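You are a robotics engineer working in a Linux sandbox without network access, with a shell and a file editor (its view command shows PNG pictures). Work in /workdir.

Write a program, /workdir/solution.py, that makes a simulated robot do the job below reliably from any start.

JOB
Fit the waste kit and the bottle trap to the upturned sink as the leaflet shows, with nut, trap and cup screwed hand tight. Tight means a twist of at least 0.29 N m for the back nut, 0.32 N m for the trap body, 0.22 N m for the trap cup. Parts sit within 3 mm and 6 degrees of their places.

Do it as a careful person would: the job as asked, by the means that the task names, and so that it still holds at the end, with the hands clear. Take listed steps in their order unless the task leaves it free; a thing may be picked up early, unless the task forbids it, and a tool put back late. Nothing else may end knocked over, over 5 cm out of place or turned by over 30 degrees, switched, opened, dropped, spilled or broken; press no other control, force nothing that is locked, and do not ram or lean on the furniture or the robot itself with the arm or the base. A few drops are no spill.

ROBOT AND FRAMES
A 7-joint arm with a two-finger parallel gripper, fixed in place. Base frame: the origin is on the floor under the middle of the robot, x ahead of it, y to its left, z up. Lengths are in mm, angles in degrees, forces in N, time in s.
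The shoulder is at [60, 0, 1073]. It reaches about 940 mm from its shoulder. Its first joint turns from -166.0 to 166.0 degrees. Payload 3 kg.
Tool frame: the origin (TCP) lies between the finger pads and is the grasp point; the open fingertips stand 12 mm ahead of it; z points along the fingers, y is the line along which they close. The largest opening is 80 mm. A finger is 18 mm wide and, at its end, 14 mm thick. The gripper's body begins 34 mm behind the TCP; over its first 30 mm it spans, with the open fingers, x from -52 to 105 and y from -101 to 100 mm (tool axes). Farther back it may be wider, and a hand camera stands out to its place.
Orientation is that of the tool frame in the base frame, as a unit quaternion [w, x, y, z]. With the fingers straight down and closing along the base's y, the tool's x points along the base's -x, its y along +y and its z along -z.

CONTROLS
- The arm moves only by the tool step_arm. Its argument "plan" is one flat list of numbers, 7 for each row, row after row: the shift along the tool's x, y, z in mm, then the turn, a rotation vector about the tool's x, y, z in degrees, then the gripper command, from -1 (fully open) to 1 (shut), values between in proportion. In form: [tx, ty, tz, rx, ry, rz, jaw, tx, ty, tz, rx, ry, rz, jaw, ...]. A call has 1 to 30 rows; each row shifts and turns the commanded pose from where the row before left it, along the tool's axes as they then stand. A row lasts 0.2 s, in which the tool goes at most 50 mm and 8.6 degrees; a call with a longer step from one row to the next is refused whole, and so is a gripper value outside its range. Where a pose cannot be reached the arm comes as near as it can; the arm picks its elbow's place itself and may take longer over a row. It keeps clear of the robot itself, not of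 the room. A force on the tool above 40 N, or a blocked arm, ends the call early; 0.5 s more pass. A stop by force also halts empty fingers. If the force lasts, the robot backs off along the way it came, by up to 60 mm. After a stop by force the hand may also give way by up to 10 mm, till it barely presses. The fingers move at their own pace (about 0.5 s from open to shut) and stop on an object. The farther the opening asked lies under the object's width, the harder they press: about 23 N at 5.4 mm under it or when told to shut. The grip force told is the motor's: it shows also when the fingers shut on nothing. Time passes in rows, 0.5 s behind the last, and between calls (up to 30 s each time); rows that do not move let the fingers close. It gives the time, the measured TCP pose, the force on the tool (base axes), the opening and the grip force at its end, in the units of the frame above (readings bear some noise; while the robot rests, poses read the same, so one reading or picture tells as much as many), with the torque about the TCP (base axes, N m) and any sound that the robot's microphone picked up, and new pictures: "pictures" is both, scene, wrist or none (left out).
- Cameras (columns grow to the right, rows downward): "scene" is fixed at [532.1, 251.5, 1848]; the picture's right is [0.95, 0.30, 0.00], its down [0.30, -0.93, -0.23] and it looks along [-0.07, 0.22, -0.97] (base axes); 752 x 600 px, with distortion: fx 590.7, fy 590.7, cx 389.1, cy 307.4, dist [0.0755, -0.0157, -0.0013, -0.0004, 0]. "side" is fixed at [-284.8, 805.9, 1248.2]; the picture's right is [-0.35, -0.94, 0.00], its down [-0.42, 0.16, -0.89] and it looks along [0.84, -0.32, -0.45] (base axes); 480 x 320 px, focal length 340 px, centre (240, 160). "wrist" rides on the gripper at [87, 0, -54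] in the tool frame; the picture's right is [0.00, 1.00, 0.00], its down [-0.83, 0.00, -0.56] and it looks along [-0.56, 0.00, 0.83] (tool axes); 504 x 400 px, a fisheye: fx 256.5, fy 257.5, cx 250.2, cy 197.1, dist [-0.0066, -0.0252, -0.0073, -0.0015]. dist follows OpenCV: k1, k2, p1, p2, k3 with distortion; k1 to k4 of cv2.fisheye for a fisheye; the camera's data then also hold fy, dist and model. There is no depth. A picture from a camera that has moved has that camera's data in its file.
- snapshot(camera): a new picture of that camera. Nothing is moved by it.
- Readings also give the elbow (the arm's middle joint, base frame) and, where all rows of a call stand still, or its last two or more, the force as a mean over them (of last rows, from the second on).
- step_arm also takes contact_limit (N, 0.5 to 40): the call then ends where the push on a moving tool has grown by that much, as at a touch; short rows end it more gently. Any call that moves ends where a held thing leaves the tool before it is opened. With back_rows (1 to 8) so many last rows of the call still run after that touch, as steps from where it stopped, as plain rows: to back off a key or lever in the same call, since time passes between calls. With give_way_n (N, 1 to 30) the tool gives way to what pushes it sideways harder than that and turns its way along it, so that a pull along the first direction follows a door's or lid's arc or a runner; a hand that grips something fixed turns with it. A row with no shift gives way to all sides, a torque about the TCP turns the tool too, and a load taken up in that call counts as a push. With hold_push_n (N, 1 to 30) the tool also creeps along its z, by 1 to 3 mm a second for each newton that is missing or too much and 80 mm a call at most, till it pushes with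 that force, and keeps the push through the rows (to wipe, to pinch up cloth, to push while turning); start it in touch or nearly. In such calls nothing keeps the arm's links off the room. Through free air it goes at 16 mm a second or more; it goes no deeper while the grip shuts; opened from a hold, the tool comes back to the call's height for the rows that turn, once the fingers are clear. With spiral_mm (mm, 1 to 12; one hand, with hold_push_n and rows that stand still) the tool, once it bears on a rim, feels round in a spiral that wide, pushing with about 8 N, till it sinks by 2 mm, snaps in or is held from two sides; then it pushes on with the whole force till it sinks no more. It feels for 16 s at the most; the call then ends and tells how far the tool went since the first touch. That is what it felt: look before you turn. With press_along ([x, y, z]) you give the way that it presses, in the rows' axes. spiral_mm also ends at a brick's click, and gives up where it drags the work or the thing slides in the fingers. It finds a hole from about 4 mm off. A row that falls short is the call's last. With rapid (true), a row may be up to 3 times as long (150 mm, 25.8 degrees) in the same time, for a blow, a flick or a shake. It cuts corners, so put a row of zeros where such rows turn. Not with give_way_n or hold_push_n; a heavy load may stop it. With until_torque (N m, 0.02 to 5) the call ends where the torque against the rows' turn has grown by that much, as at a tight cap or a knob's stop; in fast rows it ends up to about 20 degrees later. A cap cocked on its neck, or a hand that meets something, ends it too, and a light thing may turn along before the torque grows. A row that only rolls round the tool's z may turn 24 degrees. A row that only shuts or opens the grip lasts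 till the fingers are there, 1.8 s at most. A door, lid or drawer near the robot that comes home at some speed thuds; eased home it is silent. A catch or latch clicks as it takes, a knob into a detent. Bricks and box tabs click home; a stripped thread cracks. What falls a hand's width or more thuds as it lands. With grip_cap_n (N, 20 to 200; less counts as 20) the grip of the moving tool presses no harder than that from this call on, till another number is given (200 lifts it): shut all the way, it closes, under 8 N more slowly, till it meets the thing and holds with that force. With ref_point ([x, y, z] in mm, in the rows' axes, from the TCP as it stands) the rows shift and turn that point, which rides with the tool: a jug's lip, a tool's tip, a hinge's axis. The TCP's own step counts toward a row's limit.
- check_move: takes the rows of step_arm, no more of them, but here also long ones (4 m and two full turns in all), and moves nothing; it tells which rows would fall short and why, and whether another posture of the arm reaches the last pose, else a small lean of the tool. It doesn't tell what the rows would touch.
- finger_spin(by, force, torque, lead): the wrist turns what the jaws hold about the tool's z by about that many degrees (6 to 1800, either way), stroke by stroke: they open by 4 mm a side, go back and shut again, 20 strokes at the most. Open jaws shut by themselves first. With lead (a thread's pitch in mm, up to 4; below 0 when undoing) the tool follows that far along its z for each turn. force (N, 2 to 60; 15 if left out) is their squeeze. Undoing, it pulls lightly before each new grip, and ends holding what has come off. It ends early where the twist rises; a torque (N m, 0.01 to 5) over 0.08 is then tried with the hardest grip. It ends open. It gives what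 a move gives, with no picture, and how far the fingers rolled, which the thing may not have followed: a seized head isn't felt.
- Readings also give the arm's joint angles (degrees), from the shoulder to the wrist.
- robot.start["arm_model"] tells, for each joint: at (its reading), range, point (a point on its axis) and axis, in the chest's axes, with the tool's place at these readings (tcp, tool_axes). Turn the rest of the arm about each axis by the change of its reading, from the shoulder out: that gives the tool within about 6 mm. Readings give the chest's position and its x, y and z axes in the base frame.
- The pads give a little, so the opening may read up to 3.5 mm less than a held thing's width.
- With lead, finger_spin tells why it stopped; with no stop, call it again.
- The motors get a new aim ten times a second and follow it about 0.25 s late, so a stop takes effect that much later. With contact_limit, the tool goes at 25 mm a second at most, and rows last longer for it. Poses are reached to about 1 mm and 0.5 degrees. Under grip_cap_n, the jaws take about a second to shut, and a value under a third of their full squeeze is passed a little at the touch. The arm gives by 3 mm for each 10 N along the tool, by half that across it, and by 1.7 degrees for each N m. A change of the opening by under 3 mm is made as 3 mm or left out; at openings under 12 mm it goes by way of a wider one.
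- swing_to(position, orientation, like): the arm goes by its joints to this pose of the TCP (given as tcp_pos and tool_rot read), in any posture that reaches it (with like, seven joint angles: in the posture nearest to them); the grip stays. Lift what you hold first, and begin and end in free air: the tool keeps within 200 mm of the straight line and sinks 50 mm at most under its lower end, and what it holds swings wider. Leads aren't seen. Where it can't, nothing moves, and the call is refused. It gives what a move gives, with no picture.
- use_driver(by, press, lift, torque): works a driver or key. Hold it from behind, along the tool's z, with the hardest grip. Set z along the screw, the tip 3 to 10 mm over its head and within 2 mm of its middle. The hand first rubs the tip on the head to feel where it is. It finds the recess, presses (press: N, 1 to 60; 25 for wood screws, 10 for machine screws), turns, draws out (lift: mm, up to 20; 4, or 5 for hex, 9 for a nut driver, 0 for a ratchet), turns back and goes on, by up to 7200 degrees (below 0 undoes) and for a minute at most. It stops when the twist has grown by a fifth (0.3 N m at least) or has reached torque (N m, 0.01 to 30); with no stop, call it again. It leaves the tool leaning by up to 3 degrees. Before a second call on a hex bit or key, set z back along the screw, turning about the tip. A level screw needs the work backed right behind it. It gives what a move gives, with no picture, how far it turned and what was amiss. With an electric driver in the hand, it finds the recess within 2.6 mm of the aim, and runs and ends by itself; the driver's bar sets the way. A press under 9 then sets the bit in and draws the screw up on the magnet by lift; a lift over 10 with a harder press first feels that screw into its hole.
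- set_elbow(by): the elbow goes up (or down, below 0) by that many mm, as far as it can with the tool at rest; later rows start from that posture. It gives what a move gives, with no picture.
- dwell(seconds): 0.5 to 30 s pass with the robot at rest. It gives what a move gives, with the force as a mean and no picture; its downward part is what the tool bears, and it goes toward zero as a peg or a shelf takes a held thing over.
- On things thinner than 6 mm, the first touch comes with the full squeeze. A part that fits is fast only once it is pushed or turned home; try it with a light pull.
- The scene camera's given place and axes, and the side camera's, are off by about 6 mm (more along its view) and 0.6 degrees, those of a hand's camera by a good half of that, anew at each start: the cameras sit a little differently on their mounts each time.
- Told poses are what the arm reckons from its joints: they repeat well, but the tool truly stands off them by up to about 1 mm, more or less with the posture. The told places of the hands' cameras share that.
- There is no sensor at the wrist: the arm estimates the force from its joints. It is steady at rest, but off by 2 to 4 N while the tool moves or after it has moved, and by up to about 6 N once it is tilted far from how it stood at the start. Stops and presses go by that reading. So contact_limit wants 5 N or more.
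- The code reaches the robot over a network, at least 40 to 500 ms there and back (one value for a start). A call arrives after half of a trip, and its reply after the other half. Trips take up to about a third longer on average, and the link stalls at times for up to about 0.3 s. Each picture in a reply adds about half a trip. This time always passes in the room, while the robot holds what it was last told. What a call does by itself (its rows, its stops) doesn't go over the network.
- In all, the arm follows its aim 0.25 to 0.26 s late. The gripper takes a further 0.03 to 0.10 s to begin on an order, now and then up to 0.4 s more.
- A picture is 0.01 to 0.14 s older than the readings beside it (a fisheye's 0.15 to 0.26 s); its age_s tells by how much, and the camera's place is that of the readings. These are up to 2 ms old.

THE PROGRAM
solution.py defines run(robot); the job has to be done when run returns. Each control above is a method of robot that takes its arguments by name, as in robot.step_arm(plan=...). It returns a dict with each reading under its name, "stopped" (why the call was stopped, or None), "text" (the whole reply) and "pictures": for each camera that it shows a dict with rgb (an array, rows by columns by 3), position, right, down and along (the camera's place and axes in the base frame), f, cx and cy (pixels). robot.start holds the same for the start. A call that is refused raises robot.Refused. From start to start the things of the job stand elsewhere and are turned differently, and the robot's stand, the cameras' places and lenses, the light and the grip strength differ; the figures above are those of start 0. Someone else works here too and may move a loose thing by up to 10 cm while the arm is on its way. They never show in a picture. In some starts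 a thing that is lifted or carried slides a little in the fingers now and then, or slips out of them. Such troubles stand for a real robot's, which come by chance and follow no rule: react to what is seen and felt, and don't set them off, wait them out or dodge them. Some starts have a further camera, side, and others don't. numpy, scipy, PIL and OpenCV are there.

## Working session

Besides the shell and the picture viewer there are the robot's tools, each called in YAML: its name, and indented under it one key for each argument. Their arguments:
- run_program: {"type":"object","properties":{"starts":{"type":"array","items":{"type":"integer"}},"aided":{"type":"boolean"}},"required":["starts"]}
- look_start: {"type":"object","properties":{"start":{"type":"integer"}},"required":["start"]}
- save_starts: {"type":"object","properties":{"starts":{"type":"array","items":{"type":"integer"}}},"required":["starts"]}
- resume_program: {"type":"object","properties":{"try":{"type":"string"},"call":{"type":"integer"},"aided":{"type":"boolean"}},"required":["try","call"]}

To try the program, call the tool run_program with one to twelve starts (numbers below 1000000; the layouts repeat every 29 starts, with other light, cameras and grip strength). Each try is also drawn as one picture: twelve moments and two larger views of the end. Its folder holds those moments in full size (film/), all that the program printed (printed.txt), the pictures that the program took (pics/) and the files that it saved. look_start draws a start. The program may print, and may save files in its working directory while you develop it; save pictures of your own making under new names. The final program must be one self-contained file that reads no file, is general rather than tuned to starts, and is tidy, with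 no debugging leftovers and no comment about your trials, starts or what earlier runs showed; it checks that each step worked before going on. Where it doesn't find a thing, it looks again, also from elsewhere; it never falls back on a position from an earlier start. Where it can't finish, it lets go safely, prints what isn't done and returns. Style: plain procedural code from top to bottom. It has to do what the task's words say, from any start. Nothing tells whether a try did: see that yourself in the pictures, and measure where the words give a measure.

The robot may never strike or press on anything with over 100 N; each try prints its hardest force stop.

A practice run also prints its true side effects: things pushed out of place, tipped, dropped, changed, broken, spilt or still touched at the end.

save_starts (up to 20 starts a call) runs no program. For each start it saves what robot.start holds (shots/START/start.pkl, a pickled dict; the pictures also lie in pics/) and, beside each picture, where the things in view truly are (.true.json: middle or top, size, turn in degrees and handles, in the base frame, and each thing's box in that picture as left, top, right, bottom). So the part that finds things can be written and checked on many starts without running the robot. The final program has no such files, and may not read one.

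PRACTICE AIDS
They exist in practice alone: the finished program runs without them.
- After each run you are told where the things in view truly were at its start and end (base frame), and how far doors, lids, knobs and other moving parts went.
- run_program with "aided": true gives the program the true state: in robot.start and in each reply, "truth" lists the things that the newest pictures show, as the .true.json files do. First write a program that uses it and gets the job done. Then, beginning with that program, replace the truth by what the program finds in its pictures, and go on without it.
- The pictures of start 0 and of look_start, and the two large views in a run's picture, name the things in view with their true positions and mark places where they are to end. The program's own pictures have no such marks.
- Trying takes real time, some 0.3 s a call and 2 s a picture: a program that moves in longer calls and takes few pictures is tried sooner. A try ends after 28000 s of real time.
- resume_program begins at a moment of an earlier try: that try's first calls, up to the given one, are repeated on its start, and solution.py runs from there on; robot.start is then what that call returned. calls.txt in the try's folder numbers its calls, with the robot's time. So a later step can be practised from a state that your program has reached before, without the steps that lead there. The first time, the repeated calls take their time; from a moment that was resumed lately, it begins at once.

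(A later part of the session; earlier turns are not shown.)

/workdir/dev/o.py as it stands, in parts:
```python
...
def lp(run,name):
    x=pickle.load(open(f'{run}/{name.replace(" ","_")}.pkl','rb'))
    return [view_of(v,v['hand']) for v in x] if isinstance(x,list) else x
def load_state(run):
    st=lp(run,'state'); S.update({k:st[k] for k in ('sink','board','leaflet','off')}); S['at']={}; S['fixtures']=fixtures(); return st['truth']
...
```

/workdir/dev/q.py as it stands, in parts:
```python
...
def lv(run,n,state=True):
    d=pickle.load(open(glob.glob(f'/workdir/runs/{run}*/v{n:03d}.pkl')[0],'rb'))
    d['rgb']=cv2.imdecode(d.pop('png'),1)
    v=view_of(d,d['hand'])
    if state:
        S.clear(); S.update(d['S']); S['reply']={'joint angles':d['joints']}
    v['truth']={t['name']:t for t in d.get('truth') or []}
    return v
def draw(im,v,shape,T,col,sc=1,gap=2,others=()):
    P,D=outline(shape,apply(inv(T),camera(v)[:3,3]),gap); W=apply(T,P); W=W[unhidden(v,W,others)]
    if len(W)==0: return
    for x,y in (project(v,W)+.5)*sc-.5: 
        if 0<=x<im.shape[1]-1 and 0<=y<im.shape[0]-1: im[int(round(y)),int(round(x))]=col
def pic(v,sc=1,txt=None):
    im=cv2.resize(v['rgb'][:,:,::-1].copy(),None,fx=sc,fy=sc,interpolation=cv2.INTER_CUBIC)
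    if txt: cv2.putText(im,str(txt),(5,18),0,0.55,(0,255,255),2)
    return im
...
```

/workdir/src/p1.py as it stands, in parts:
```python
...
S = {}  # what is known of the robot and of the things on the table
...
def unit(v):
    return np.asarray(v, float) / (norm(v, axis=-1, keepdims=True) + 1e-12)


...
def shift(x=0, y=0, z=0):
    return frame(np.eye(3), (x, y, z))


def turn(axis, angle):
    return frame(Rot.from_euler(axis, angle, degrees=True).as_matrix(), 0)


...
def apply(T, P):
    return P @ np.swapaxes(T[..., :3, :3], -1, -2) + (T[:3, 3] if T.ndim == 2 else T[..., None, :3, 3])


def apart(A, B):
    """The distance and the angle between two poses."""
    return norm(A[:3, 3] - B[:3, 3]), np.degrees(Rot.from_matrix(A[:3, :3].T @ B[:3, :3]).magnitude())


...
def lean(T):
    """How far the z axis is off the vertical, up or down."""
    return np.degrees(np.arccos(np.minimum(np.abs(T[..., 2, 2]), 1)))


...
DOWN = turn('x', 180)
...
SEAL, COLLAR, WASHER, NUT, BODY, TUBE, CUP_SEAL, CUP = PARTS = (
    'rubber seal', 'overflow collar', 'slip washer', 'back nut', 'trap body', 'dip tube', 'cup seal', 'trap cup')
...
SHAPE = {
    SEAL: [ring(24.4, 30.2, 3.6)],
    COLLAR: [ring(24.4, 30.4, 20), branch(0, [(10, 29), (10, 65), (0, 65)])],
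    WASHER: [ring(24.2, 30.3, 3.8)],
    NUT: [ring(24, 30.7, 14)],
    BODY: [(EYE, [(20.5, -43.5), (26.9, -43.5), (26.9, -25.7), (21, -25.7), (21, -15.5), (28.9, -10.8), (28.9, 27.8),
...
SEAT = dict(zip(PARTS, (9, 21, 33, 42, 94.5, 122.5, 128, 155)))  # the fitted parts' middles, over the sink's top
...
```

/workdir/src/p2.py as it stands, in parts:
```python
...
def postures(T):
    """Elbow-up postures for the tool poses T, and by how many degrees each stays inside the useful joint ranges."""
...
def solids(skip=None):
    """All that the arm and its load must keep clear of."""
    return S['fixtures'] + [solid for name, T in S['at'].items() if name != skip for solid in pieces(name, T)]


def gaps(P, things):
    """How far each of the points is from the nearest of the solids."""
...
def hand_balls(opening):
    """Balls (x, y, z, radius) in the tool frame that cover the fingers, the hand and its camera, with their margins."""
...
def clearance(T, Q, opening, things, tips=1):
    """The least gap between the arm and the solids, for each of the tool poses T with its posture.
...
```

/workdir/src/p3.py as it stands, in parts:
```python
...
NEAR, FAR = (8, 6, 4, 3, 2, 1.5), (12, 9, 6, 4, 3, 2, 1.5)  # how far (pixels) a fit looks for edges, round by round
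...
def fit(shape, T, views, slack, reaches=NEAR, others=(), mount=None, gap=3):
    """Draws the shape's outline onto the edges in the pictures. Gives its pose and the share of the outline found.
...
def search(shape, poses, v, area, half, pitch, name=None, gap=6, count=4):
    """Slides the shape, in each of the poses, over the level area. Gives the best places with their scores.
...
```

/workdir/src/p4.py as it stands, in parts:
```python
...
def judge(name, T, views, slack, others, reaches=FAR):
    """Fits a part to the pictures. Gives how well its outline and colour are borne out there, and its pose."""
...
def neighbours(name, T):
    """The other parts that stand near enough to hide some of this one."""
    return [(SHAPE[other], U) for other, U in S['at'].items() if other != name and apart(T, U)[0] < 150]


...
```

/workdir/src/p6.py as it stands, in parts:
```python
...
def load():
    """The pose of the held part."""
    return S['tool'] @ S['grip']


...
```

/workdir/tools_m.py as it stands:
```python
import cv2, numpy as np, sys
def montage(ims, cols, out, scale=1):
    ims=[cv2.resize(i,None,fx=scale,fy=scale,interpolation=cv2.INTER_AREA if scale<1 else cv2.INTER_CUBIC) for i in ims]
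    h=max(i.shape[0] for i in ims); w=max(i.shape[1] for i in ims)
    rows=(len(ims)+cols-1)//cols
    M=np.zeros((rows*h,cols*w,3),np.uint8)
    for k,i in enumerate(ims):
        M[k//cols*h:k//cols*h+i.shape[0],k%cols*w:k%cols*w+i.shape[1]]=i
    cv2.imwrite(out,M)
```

View /workdir/tmp/m.png

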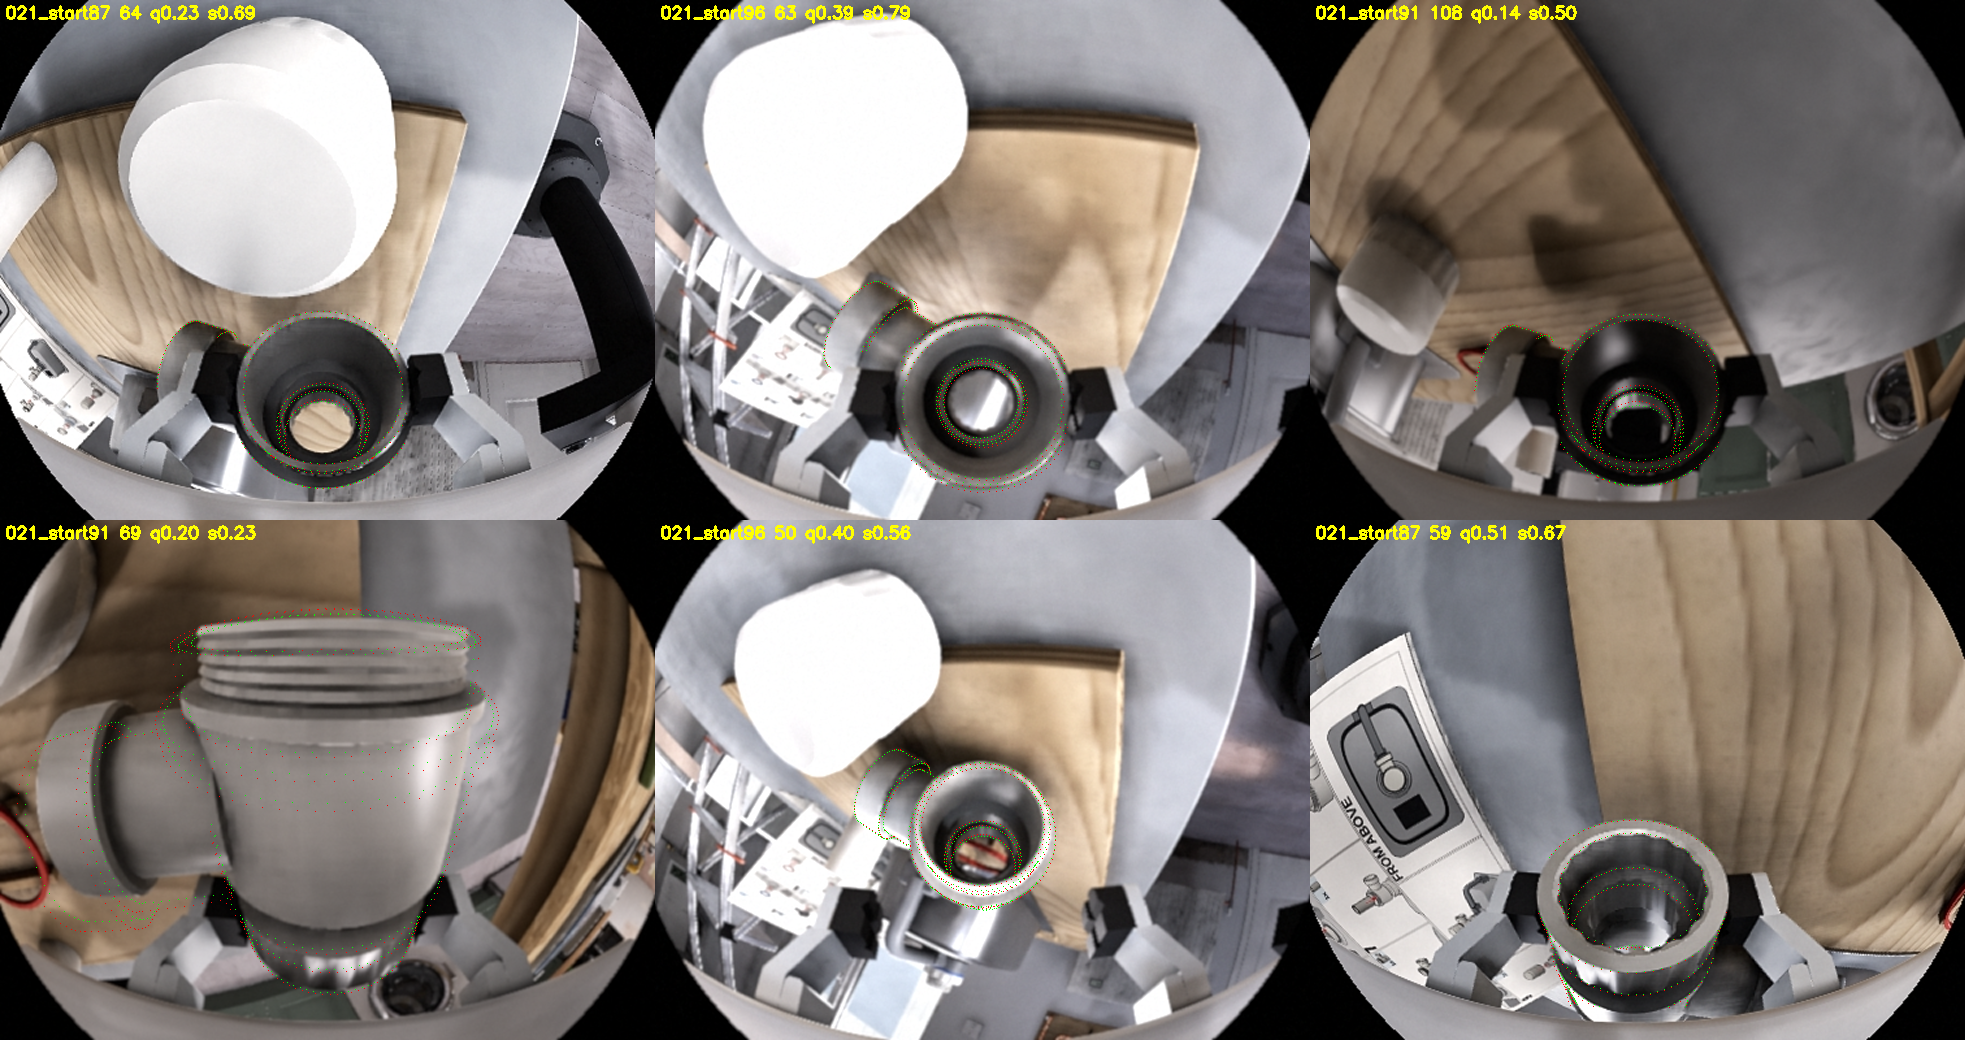

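```bash
cd /workdir && cat > tmp/a.py <<'EOF'
exec(open('/workdir/dev/q.py').read())
import re
rng=np.random.default_rng(0)
out={}
for run in sorted(glob.glob('/workdir/runs/021*')):
    r=os.path.basename(run); name=None
    for l in open(run+'/log.txt'):
        m=re.search(r'plan (\w+ \w+) .* v(\d+)',l)
        if m:
            name=m.group(1); n=int(m.group(2))+1; v=lv(r,n); T=S['at'][name]
            oth=neighbours(name,T)
            U,s=fit(SHAPE[name],T,[v],(2,2,.5,.5,.5,1),NEAR,oth)
            f=[]
            for k in range(6):
                a=rng.uniform(0,6.28); d=rng.uniform(10,60)
                V=shift(d*np.cos(a),d*np.sin(a))@T
                W,s2=fit(SHAPE[name],V,[v],(2,2,.5,.5,.5,1),NEAR,oth)
                if apart(W,V)[0]<5: f.append((s2,judge(name,V,[v],(2,2,.5,.5,.5,1),oth,NEAR)[0]))
            out.setdefault(name,[]).append((s,judge(name,T,[v],(2,2,.5,.5,.5,1),oth,NEAR)[0],apart(T,U)[0],*np.max(f,0)))
for n,x in out.items():
    x=np.array(x); print(n,'share',x[:,0],'\n   q',x[:,1],'d max',x[:,2].max().round(1),'false share',x[:,3].max().round(2),'false q',x[:,4].max().round(2))
# slide size
v=lv('021_start91',69); T0=S['grip']; res=[]
for x in (-10,0,10):
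  for z in (-10,0,10):
    for a in (-20,0,20):
        U,s=fit(SHAPE[BODY],S['tool']@shift(x,0,z)@turn('y',a)@T0,[v],(4,4,4,6,6,6),FAR); res.append((s,x,z,a,inv(S['tool'])@U))
res.sort(key=lambda r:-r[0])
for r in res[:8]:
    D=r[4]@inv(T0); print(round(r[0],2),r[1:4],D[:3,3].round(1),np.degrees(Rot.from_matrix(D[:3,:3]).as_rotvec()).round(1))
EOF
python tmp/a.py; grep -A3 "plan dip tube" runs/021_start88/log.txt | tail -3; grep -E "creep|STOP" runs/021_start88/log.txt | sed -n '16,26p' | cut -c1-200
```

```text
rubber seal share [0.69 0.7  0.69 0.71] 
   q [0.67 0.68 0.68 0.7 ] d max 0.8 false share 0.25 false q 0.19
overflow collar share [0.72 0.71 0.66 0.71] 
   q [0.61 0.68 0.59 0.62] d max 1.0 false share 0.22 false q 0.16
slip washer share [0.89 0.84 0.81 0.73] 
   q [0.88 0.83 0.81 0.73] d max 1.1 false share 0.28 false q 0.15
back nut share [0.77 0.7  0.73 0.03 0.69 0.77] 
   q [0.67 0.67 0.69 0.02 0.67 0.76] d max 0.6 false share 0.27 false q 0.15
trap body share [0.74 0.76 0.74 0.74 0.76 0.69 0.71 0.75 0.65 0.66 0.62 0.66 0.67 0.67 0.53 0.57 0.56 0.63] 
   q [0.68 0.65 0.64 0.64 0.67 0.67 0.67 0.73 0.62 0.63 0.61 0.62 0.58 0.58 0.37 0.44 0.45 0.62] d max 1.1 false share 0.36 false q 0.3
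dip tube share [0.95 0.94 0.81] 
   q [0.95 0.94 0.76] d max 0.6 false share 0.38 false q 0.26
cup seal share [0.88 0.71] 
   q [0.87 0.71] d max 0.7 false share 0.21 false q 0.13
trap cup share [0.77 0.73] 
   q [0.77 0.73] d max 0.6 false share 0.21 false q 0.16
0.44 (0, 10, 0) [-0.1 -0.3  1.5] [-4.7 -4.8  0.5]
0.35 (10, 0, 0) [ 7.1  0.9 -1. ] [-1.6 -4.7  0.5]
0.28 (0, -10, -20) [ 0.1 -0.6 -8.2] [ -0.1 -18.9  -0.5]
0.28 (0, 0, -20) [ 0.  -0.7  1. ] [ -0.5 -17.3   0.4]
0.26 (0, 0, 0) [-1.2  0.1  0.8] [-1.2 -2.6 -0.8]
0.25 (-10, -10, -20) [-11.1  -2.4  -7.3] [  0.4 -18.1   0.6]
0.25 (-10, 10, -20) [-8.9 -1.7 10.1] [  4.5 -20.7   2.6]
0.22 (10, 10, 0) [10.1  1.4  5.1] [-2.5 -2.6 -0.9]
   900 c316    creep left 0.0  v85
   907 c322    check_grip q0.87 w32.4 [ 0.1 -0.3 35.5] h-150.1 l179.6 err [-0.  -0.9 -0.6] y-144.0 t0 v86
   917 c326   check_grip q0.89 w32.4 [-0.3  0.  35.4] h-150.1 l179.8 err [ 0.2  0.1 -0.3] y-24.0 t0 v87
   610 c227       STOP stopped in row 5: the force on the tool changed by as much as was aske [591.5 123.  841.8] F [-0.6, -1.3, 0.2]
   610 c227    creep left 6.6 part [ 340.3 -145.7  -56. ] h150.3 l0.3 v62
   638 c238    creep left 0.0  v65
   665 c250      STOP stopped in row 5: the force on the tool changed by as much as was aske [460.6 471.8 998.1] F [-0.7, -3.3, 0.9]
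   665 c250   creep left 5.5 part [  0.7   0.3 100.5] h-0.2 l0.4 v68
   740 c252      STOP the twist at the wrist rose to the torque asked for [460.4 471.3 991.4] F [0.8, -1.7, -0.5]
   751 c253      STOP the twist at the wrist rose to the torque asked for [460.4 471.3 991.4] F [0.7, -2.3, -0.7]
   790 c269    creep left 0.0  v72
   814 c283   creep left 0.0 part [ -0.4  -0.2 130.2] h120.1 l0.1 v75
   816 c284   !! creep : RuntimeError the arm fell short q 0.92 w 32.7 v75
   831 c289     creep left 0.0 part [394.1 -62.4 -66.3] h0.5 l0.3 v75
```

```bash
cd /workdir && cat > tmp/a.py <<'EOF'
exec(open('/workdir/dev/o.py').read())
S['fitted']={}
run='/workdir/runs/018_start66'
tr=load_state(run); S['at']=pickle.load(open(run+'/at.pkl','rb'))
for n in PARTS[:5]: S['at'][n]=S['sink']@shift(z=SEAT[n])
T=S['at'][TUBE]; print(T.round(2), inv(S['board'])@T)
rad=unit((T[:3,3]-S['points'][0])*[1,1,0]); print(rad, np.degrees(np.arccos(rad@T[:3,2])), norm((T[:3,3]-S['points'][0])[:2]))
for short in (6,9):
  for gp in (44,40):
    out=[]
    for fl in (24,-9):
     for tilt in (45,60,75,90):
      for fr in (T,T@DOWN):
        c,s=np.cos(np.radians(tilt)),np.sin(np.radians(tilt))
        for sign in (1,-1):
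          for a in np.arange(0,360,5):
            W=shift(z=2)@fr@turn('z',a)@shift(sign*short*s*s,0,fl+12*c+9*s)@turn('y',sign*tilt)@DOWN
            if W[2,2]<-.5: out.append((fl,tilt,a,W))
    W=np.array([o[3] for o in out]); Q,m=postures(W); room=clearance(W,Q,gp,solids(TUBE)); room3=clearance(W,Q,gp,solids(TUBE),3)
    ok=m>2; i=np.argsort(-np.where(ok,room3,-99))[:3]
    print(short,gp,[(out[k][:3],round(lean(W[k])),round(m[k]),round(room[k],1),round(room3[k],1)) for k in i])
v=lp(run,TUBE); montage([x['rgb'][:,:,::-1] for x in v],2,'tmp/m.png')
EOF
python tmp/a.py
```

```text
[[  0.69   0.01  -0.72 834.54]
 [ -0.72   0.01  -0.69 355.22]
 [  0.     1.     0.01 755.99]
 [  0.     0.     0.     1.  ]] [[  1.    -0.    -0.02 248.27]
 [ -0.02   0.01  -1.   211.93]
 [  0.     1.     0.01   4.01]
 [  0.     0.     0.     1.  ]]
[ 0.91  0.42 -0.  ] 160.98853499143854 852.0228568540495
6 44 [((24, 75, np.int64(255)), 21, 4, np.float64(1.0), np.float64(2.9)), ((24, 75, np.int64(260)), 18, 11, np.float64(-7.0), np.float64(-7.0)), ((24, 75, np.int64(265)), 15, 16, np.float64(-15.8), np.float64(-15.8))]
6 40 [((24, 75, np.int64(255)), 21, 4, np.float64(1.5), np.float64(3.0)), ((24, 75, np.int64(260)), 18, 11, np.float64(-7.0), np.float64(-7.0)), ((24, 75, np.int64(265)), 15, 16, np.float64(-15.8), np.float64(-15.8))]
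9 44 [((24, 75, np.int64(255)), 21, 4, np.float64(3.7), np.float64(5.5)), ((24, 75, np.int64(260)), 18, 12, np.float64(-4.4), np.float64(-4.4)), ((24, 60, np.int64(245)), 38, 22, np.float64(-10.6), np.float64(-12.8))]
9 40 [((24, 75, np.int64(255)), 21, 4, np.float64(4.2), np.float64(5.5)), ((24, 75, np.int64(260)), 18, 12, np.float64(-4.4), np.float64(-4.4)), ((24, 60, np.int64(245)), 38, 22, np.float64(-10.6), np.float64(-10.6))]
```

View /workdir/tmp/m.png

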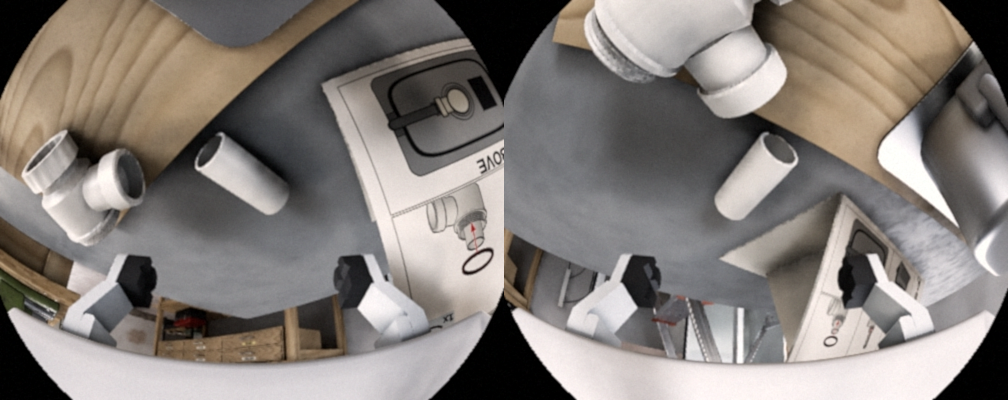

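```bash
cd /workdir && cat > tmp/a.py <<'EOF'
exec(open('/workdir/dev/o.py').read())
S['fitted']={}
run='/workdir/runs/018_start66'
tr=load_state(run); S['at']=pickle.load(open(run+'/at.pkl','rb'))
for n in PARTS[:5]: S['at'][n]=S['sink']@shift(z=SEAT[n])
T=S['at'][TUBE]
print((inv(S['board'])@S['leaflet']).round(2), tr.get('sink leaflet'))
for fl in (24,0,-20):
  for tilt in (15,30,45,60,75):
    for sign,a in ((1,90),(-1,270),(1,270),(-1,90)):
      for fr in (T,T@DOWN):
        c,s=np.cos(np.radians(tilt)),np.sin(np.radians(tilt))
        W=shift(z=2)@fr@turn('z',a)@shift(sign*6*s*s,0,fl+12*c+9*s)@turn('y',sign*tilt)@DOWN
        if W[2,2]<-.1 and W[:3,2]@[.91,.42,0]>0:
            Q,m=postures(W[None]); B=hand_balls(44)
            g=[clearance(W[None],Q,44,[t])[0] for t in solids(TUBE)]
            k=np.argsort(g)[:2]; b=(gaps(apply(W,B[:,:3]),[solids(TUBE)[k[0]]])-B[:,3]).argmin()
            print(fl,tilt,sign,a,'m',m.round(),Q[0].round(),[(int(i),round(float(g[i]),1)) for i in k],B[b])
EOF
python tmp/a.py
```

```text
[[  0.97   0.13  -0.21 -45.36]
 [ -0.24   0.46  -0.86 249.62]
 [ -0.01   0.88   0.47 -12.  ]
 [  0.     0.     0.     1.  ]] {'name': 'sink leaflet', 'centre': [735.0, 637.0, 873.0], 'size': [420.0, 193.0, 265.0], 'yaw': -59.0, 'tilt': 0, 'foot_top_z': [740.0, 1005.0]}
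24 15 1 90 m [26.] [ 12.  67.  13.  71. 138.  33.  17.] [(5, -51.1), (6, -48.1)] [   0.    0. -200.   66.]
24 15 -1 270 m [26.] [  12.   67.   13.   71.  138.   33. -163.] [(0, -59.5), (5, -51.1)] [  70.    0. -110.   40.]
24 30 1 90 m [29.] [ 15.  68.  14.  65. 119.  14.  37.] [(5, -44.7), (6, -36.7)] [   0.    0. -200.   66.]
24 30 -1 270 m [29.] [  15.   68.   14.   65.  119.   14. -143.] [(0, -53.9), (5, -44.7)] [102.  25. -40.   6.]
24 45 1 90 m [19.] [20. 67. 11. 70. 69.  6. 90.] [(5, -61.6), (6, -53.0)] [   0.    0. -200.   66.]
24 45 -1 270 m [32.] [ 20.  67.  11.  70.  69.   6. -90.] [(5, -61.6), (6, -53.0)] [   0.    0. -200.   66.]
24 60 1 90 m [-24.] [  22.   65.    3.   71.   25.   18. -223.] [(5, -58.8), (6, -50.8)] [   0.    0. -200.   66.]
24 60 -1 270 m [34.] [ 22.  65.   3.  71.  25.  18. -43.] [(5, -58.8), (6, -50.8)] [   0.    0. -200.   66.]
24 75 1 90 m [-6.] [  23.   70.    1.   56.    7.   40. -205.] [(5, -23.3), (6, -16.2)] [   0.    0. -135.   66.]
24 75 -1 270 m [20.] [ 23.  70.   1.  56.   7.  40. -25.] [(5, -23.3), (6, -16.2)] [  70.    0. -110.   40.]
0 15 1 90 m [26.] [ 14.  72.  14.  62. 135.  29.  20.] [(5, -60.2), (6, -59.0)] [   0.    0. -200.   66.]
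0 15 -1 270 m [26.] [  14.   72.   14.   62.  135.   29. -160.] [(5, -60.2), (0, -59.7)] [   0.    0. -200.   66.]
0 30 1 90 m [21.] [ 18.  73.  14.  57. 110.  11.  47.] [(5, -53.7), (6, -45.2)] [   0.    0. -200.   66.]
0 30 -1 270 m [21.] [  18.   73.   14.   57.  110.   11. -133.] [(0, -54.1), (5, -53.7)] [102.  25. -40.   6.]
0 45 1 90 m [7.] [ 21.  71.   9.  63.  58.   8. 102.] [(5, -74.8), (6, -66.3)] [   0.    0. -200.   66.]
0 45 -1 270 m [27.] [ 21.  71.   9.  63.  58.   8. -78.] [(5, -74.8), (6, -66.3)] [   0.    0. -200.   66.]
0 60 1 90 m [-19.] [  23.   70.    2.   61.   21.   22. -218.] [(5, -61.4), (6, -53.4)] [   0.    0. -200.   66.]
0 60 -1 270 m [25.] [ 23.  70.   2.  61.  21.  22. -38.] [(5, -61.4), (6, -53.4)] [   0.    0. -200.   66.]
0 75 1 90 m [-4.] [  23.   82.    1.   33.    6.   51. -203.] [(5, -18.7), (6, -11.0)] [   0.    0. -135.   66.]
0 75 -1 270 m [-3.] [ 23.  82.   1.  33.   6.  51. -23.] [(5, -18.7), (6, -11.0)] [  70.    0. -110.   40.]
-20 15 1 90 m [17.] [ 16.  77.  14.  53. 131.  26.  25.] [(5, -67.1), (6, -65.7)] [   0.    0. -200.   66.]
-20 15 -1 270 m [17.] [  16.   77.   14.   53.  131.   26. -155.] [(5, -67.1), (6, -65.7)] [   0.    0. -200.   66.]
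-20 30 1 90 m [13.] [20. 78. 14. 49. 98. 10. 59.] [(5, -61.0), (6, -52.3)] [   0.    0. -200.   66.]
-20 30 -1 270 m [13.] [  20.   78.   14.   49.   98.   10. -121.] [(5, -61.0), (0, -54.2)] [   0.    0. -200.   66.]
-20 45 1 90 m [-4.] [ 22.  75.   8.  56.  49.  10. 113.] [(5, -83.4), (6, -75.7)] [   0.    0. -200.   66.]
-20 45 -1 270 m [20.] [ 22.  75.   8.  56.  49.  10. -67.] [(5, -83.4), (6, -75.7)] [   0.    0. -200.   66.]
-20 60 1 90 m [-15.] [  23.   77.    2.   50.   18.   27. -214.] [(5, -61.9), (6, -53.6)] [   0.    0. -200.   66.]
-20 60 -1 270 m [14.] [ 23.  77.   2.  50.  18.  27. -34.] [(5, -61.9), (6, -53.6)] [   0.    0. -200.   66.]
-20 75 1 90 m [-99.] [  24.   92.    1.   15.    4.   59. -203.] [(5, -18.5), (7, -10.6)] [   0.    0. -135.   66.]
-20 75 -1 270 m [-99.] [ 24.  92.   1.  15.   4.  59. -23.] [(5, -18.5), (7, -10.6)] [  70.    0. -110.   40.]
```

```bash
cd /workdir && grep -A16 "plan slip washer" runs/021_start87/log.txt | cut -c1-170; grep -h "check_grip q" runs/021_start*/log.txt | awk '{print $4,$5}' | sort -k2,2 | awk '{w=substr($2,2); k=(w<5)?"cupseal":(w<8)?"ring":(w<40)?"tube":(w<56)?"body":"big"; if(!(k in a)||w<a[k])a[k]=w; if(w>b[k])b[k]=w} END{for(k in a)print k,a[k],b[k]}'; grep -B2 -A6 "plan dip tube" runs/021_start88/log.txt | tail -3 ; sed -n '/plan dip tube/,$p' runs/021_start88/log.txt | grep -E "STOP|creep" | sed -n 5,10p | cut -c1-200
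```

```text
   275 c119   plan slip washer tilt8 lean8 m16 room0.3 z12 v39
   291 c125    creep left 0.0  v40
   296 c131    check_grip q0.44 w6.4 [ 0.9 26.3 11.7] h-149.8 l174.9 err [-0.8  0.1 -0.2] y-50.0 t1 v41
   304 c134   check_grip q0.46 w6.4 [ 1.1 25.7 12. ] h-149.8 l175.0 err [ 0.6 -1.1 -1.2] y70.0 t3 v42
   304 c134   find_stack s0.57 [494.5 580.8 852. ] h-45.5 l0.0 TRUE [497.0, 577.0, 835.0] y-45.0 t0 v42
   308 c136   check_grip q0.53 w6.4 [ 1.6 24.4 12. ] h-149.3 l166.9 err [ 2.3 -1.4 -0.9] y70.0 t3 v43
   310 c138   check_grip q0.52 w6.4 [ 0.1 25.1 12.7] h-149.5 l167.6 err [ 1.2 -0.  -1.1] y70.0 t5 v44
   310 c138   find_stack s0.59 [494.3 581.4 851.9] h-45.6 l0.0 TRUE [497.0, 577.0, 835.0] y-45.0 t0 v44
   313 c140   check_grip q0.84 w6.4 [-1.7 27.  12.8] h-149.7 l172.7 err [-0.4  1.9 -1.1] y70.0 t5 v45
   315 c142   check_grip q0.89 w6.4 [-2.  26.7 12.9] h-149.7 l172.7 err [-0.7  2.2 -0.8] y70.0 t0 v46
   315 c142   find_stack s0.62 [494.6 581.4 851.9] h-45.6 l0.0 TRUE [497.0, 577.0, 835.0] y-45.0 t0 v46
   317 c144   check_grip q0.81 w6.4 [-1.7 26.7 12.7] h-149.7 l172.5 err [-0.3  1.4 -1. ] y70.0 t1 v47
   340 c158    find_stack s0.81 [495.6 579.2 851.9] h-45.6 l0.0 TRUE [497.0, 577.0, 835.0] y-45.0 t0 v50
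   340 c158   inspect slip washer q0.77 [ 0.3  0.8 32.4] h0.0 l0.2 TRUE [496.0, 580.0, 885.0] y70.0 t0 v50
   340 c158  install === slip washer DONE cpu 35 v50
   340 c158   plan back nut tilt0 lean23 m20 room1.8 z7 v50
   358 c164    creep left 0.0  v51
ring 51.9 61.8
cupseal 3.7 32.4
   917 c326   find_stack s0.64 [459.9 472.5 852.1] h-45.2 l0.0 TRUE [462.0, 470.0, 835.0] y-45.0 t0 v87
   920 c328   check_grip q0.9 w32.4 [-0.5  0.3 35.5] h-150.1 l179.7 err [ 0.5 -0.4  0.1] y-24.0 t0 v88
   927 c333   creep left 0.0 part [  0.2   0.7 131.2] h120.3 l0.3 v88
   900 c316    creep left 0.0  v85
   927 c333   creep left 0.0 part [  0.2   0.7 131.2] h120.3 l0.3 v88
   929 c334      STOP stopped in row 7: the force on the tool changed by as much as was aske [ 461.3  472.8 1006.4] F [-0.4, -1.6, 1.7]
   929 c334   creep left 13.8 part [  0.4   1.5 119. ] h120.0 l0.5 v88
   964 c350    creep left 0.0  v92
  1024 c382    creep left 0.0  v99
```

```bash
cd /workdir && cat > tmp/a.py <<'EOF'
exec(open('/workdir/dev/q.py').read())
ims=[]
for run,n in (('021_start87',40),('021_start87',41),('021_start87',42),('021_start87',43),('021_start87',45),('021_start87',46)):
    v=lv(run,n); T=load() if S['held'] else S['at'][WASHER]
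    U,s=fit(SHAPE[WASHER],T,[v],(3,3,3,4,4,4))
    im=pic(v,2.2); draw(im,v,SHAPE[WASHER],T,(0,0,255),2.2); draw(im,v,SHAPE[WASHER],U,(0,255,0),2.2)
    im=im[330:880,200:900].copy(); cv2.putText(im,f'{n} s{s:.2f}',(5,18),0,0.6,(0,255,255),2); ims.append(im)
montage(ims,3,'tmp/m.png',0.9)
EOF
python tmp/a.py
```

```text
(no output)
```

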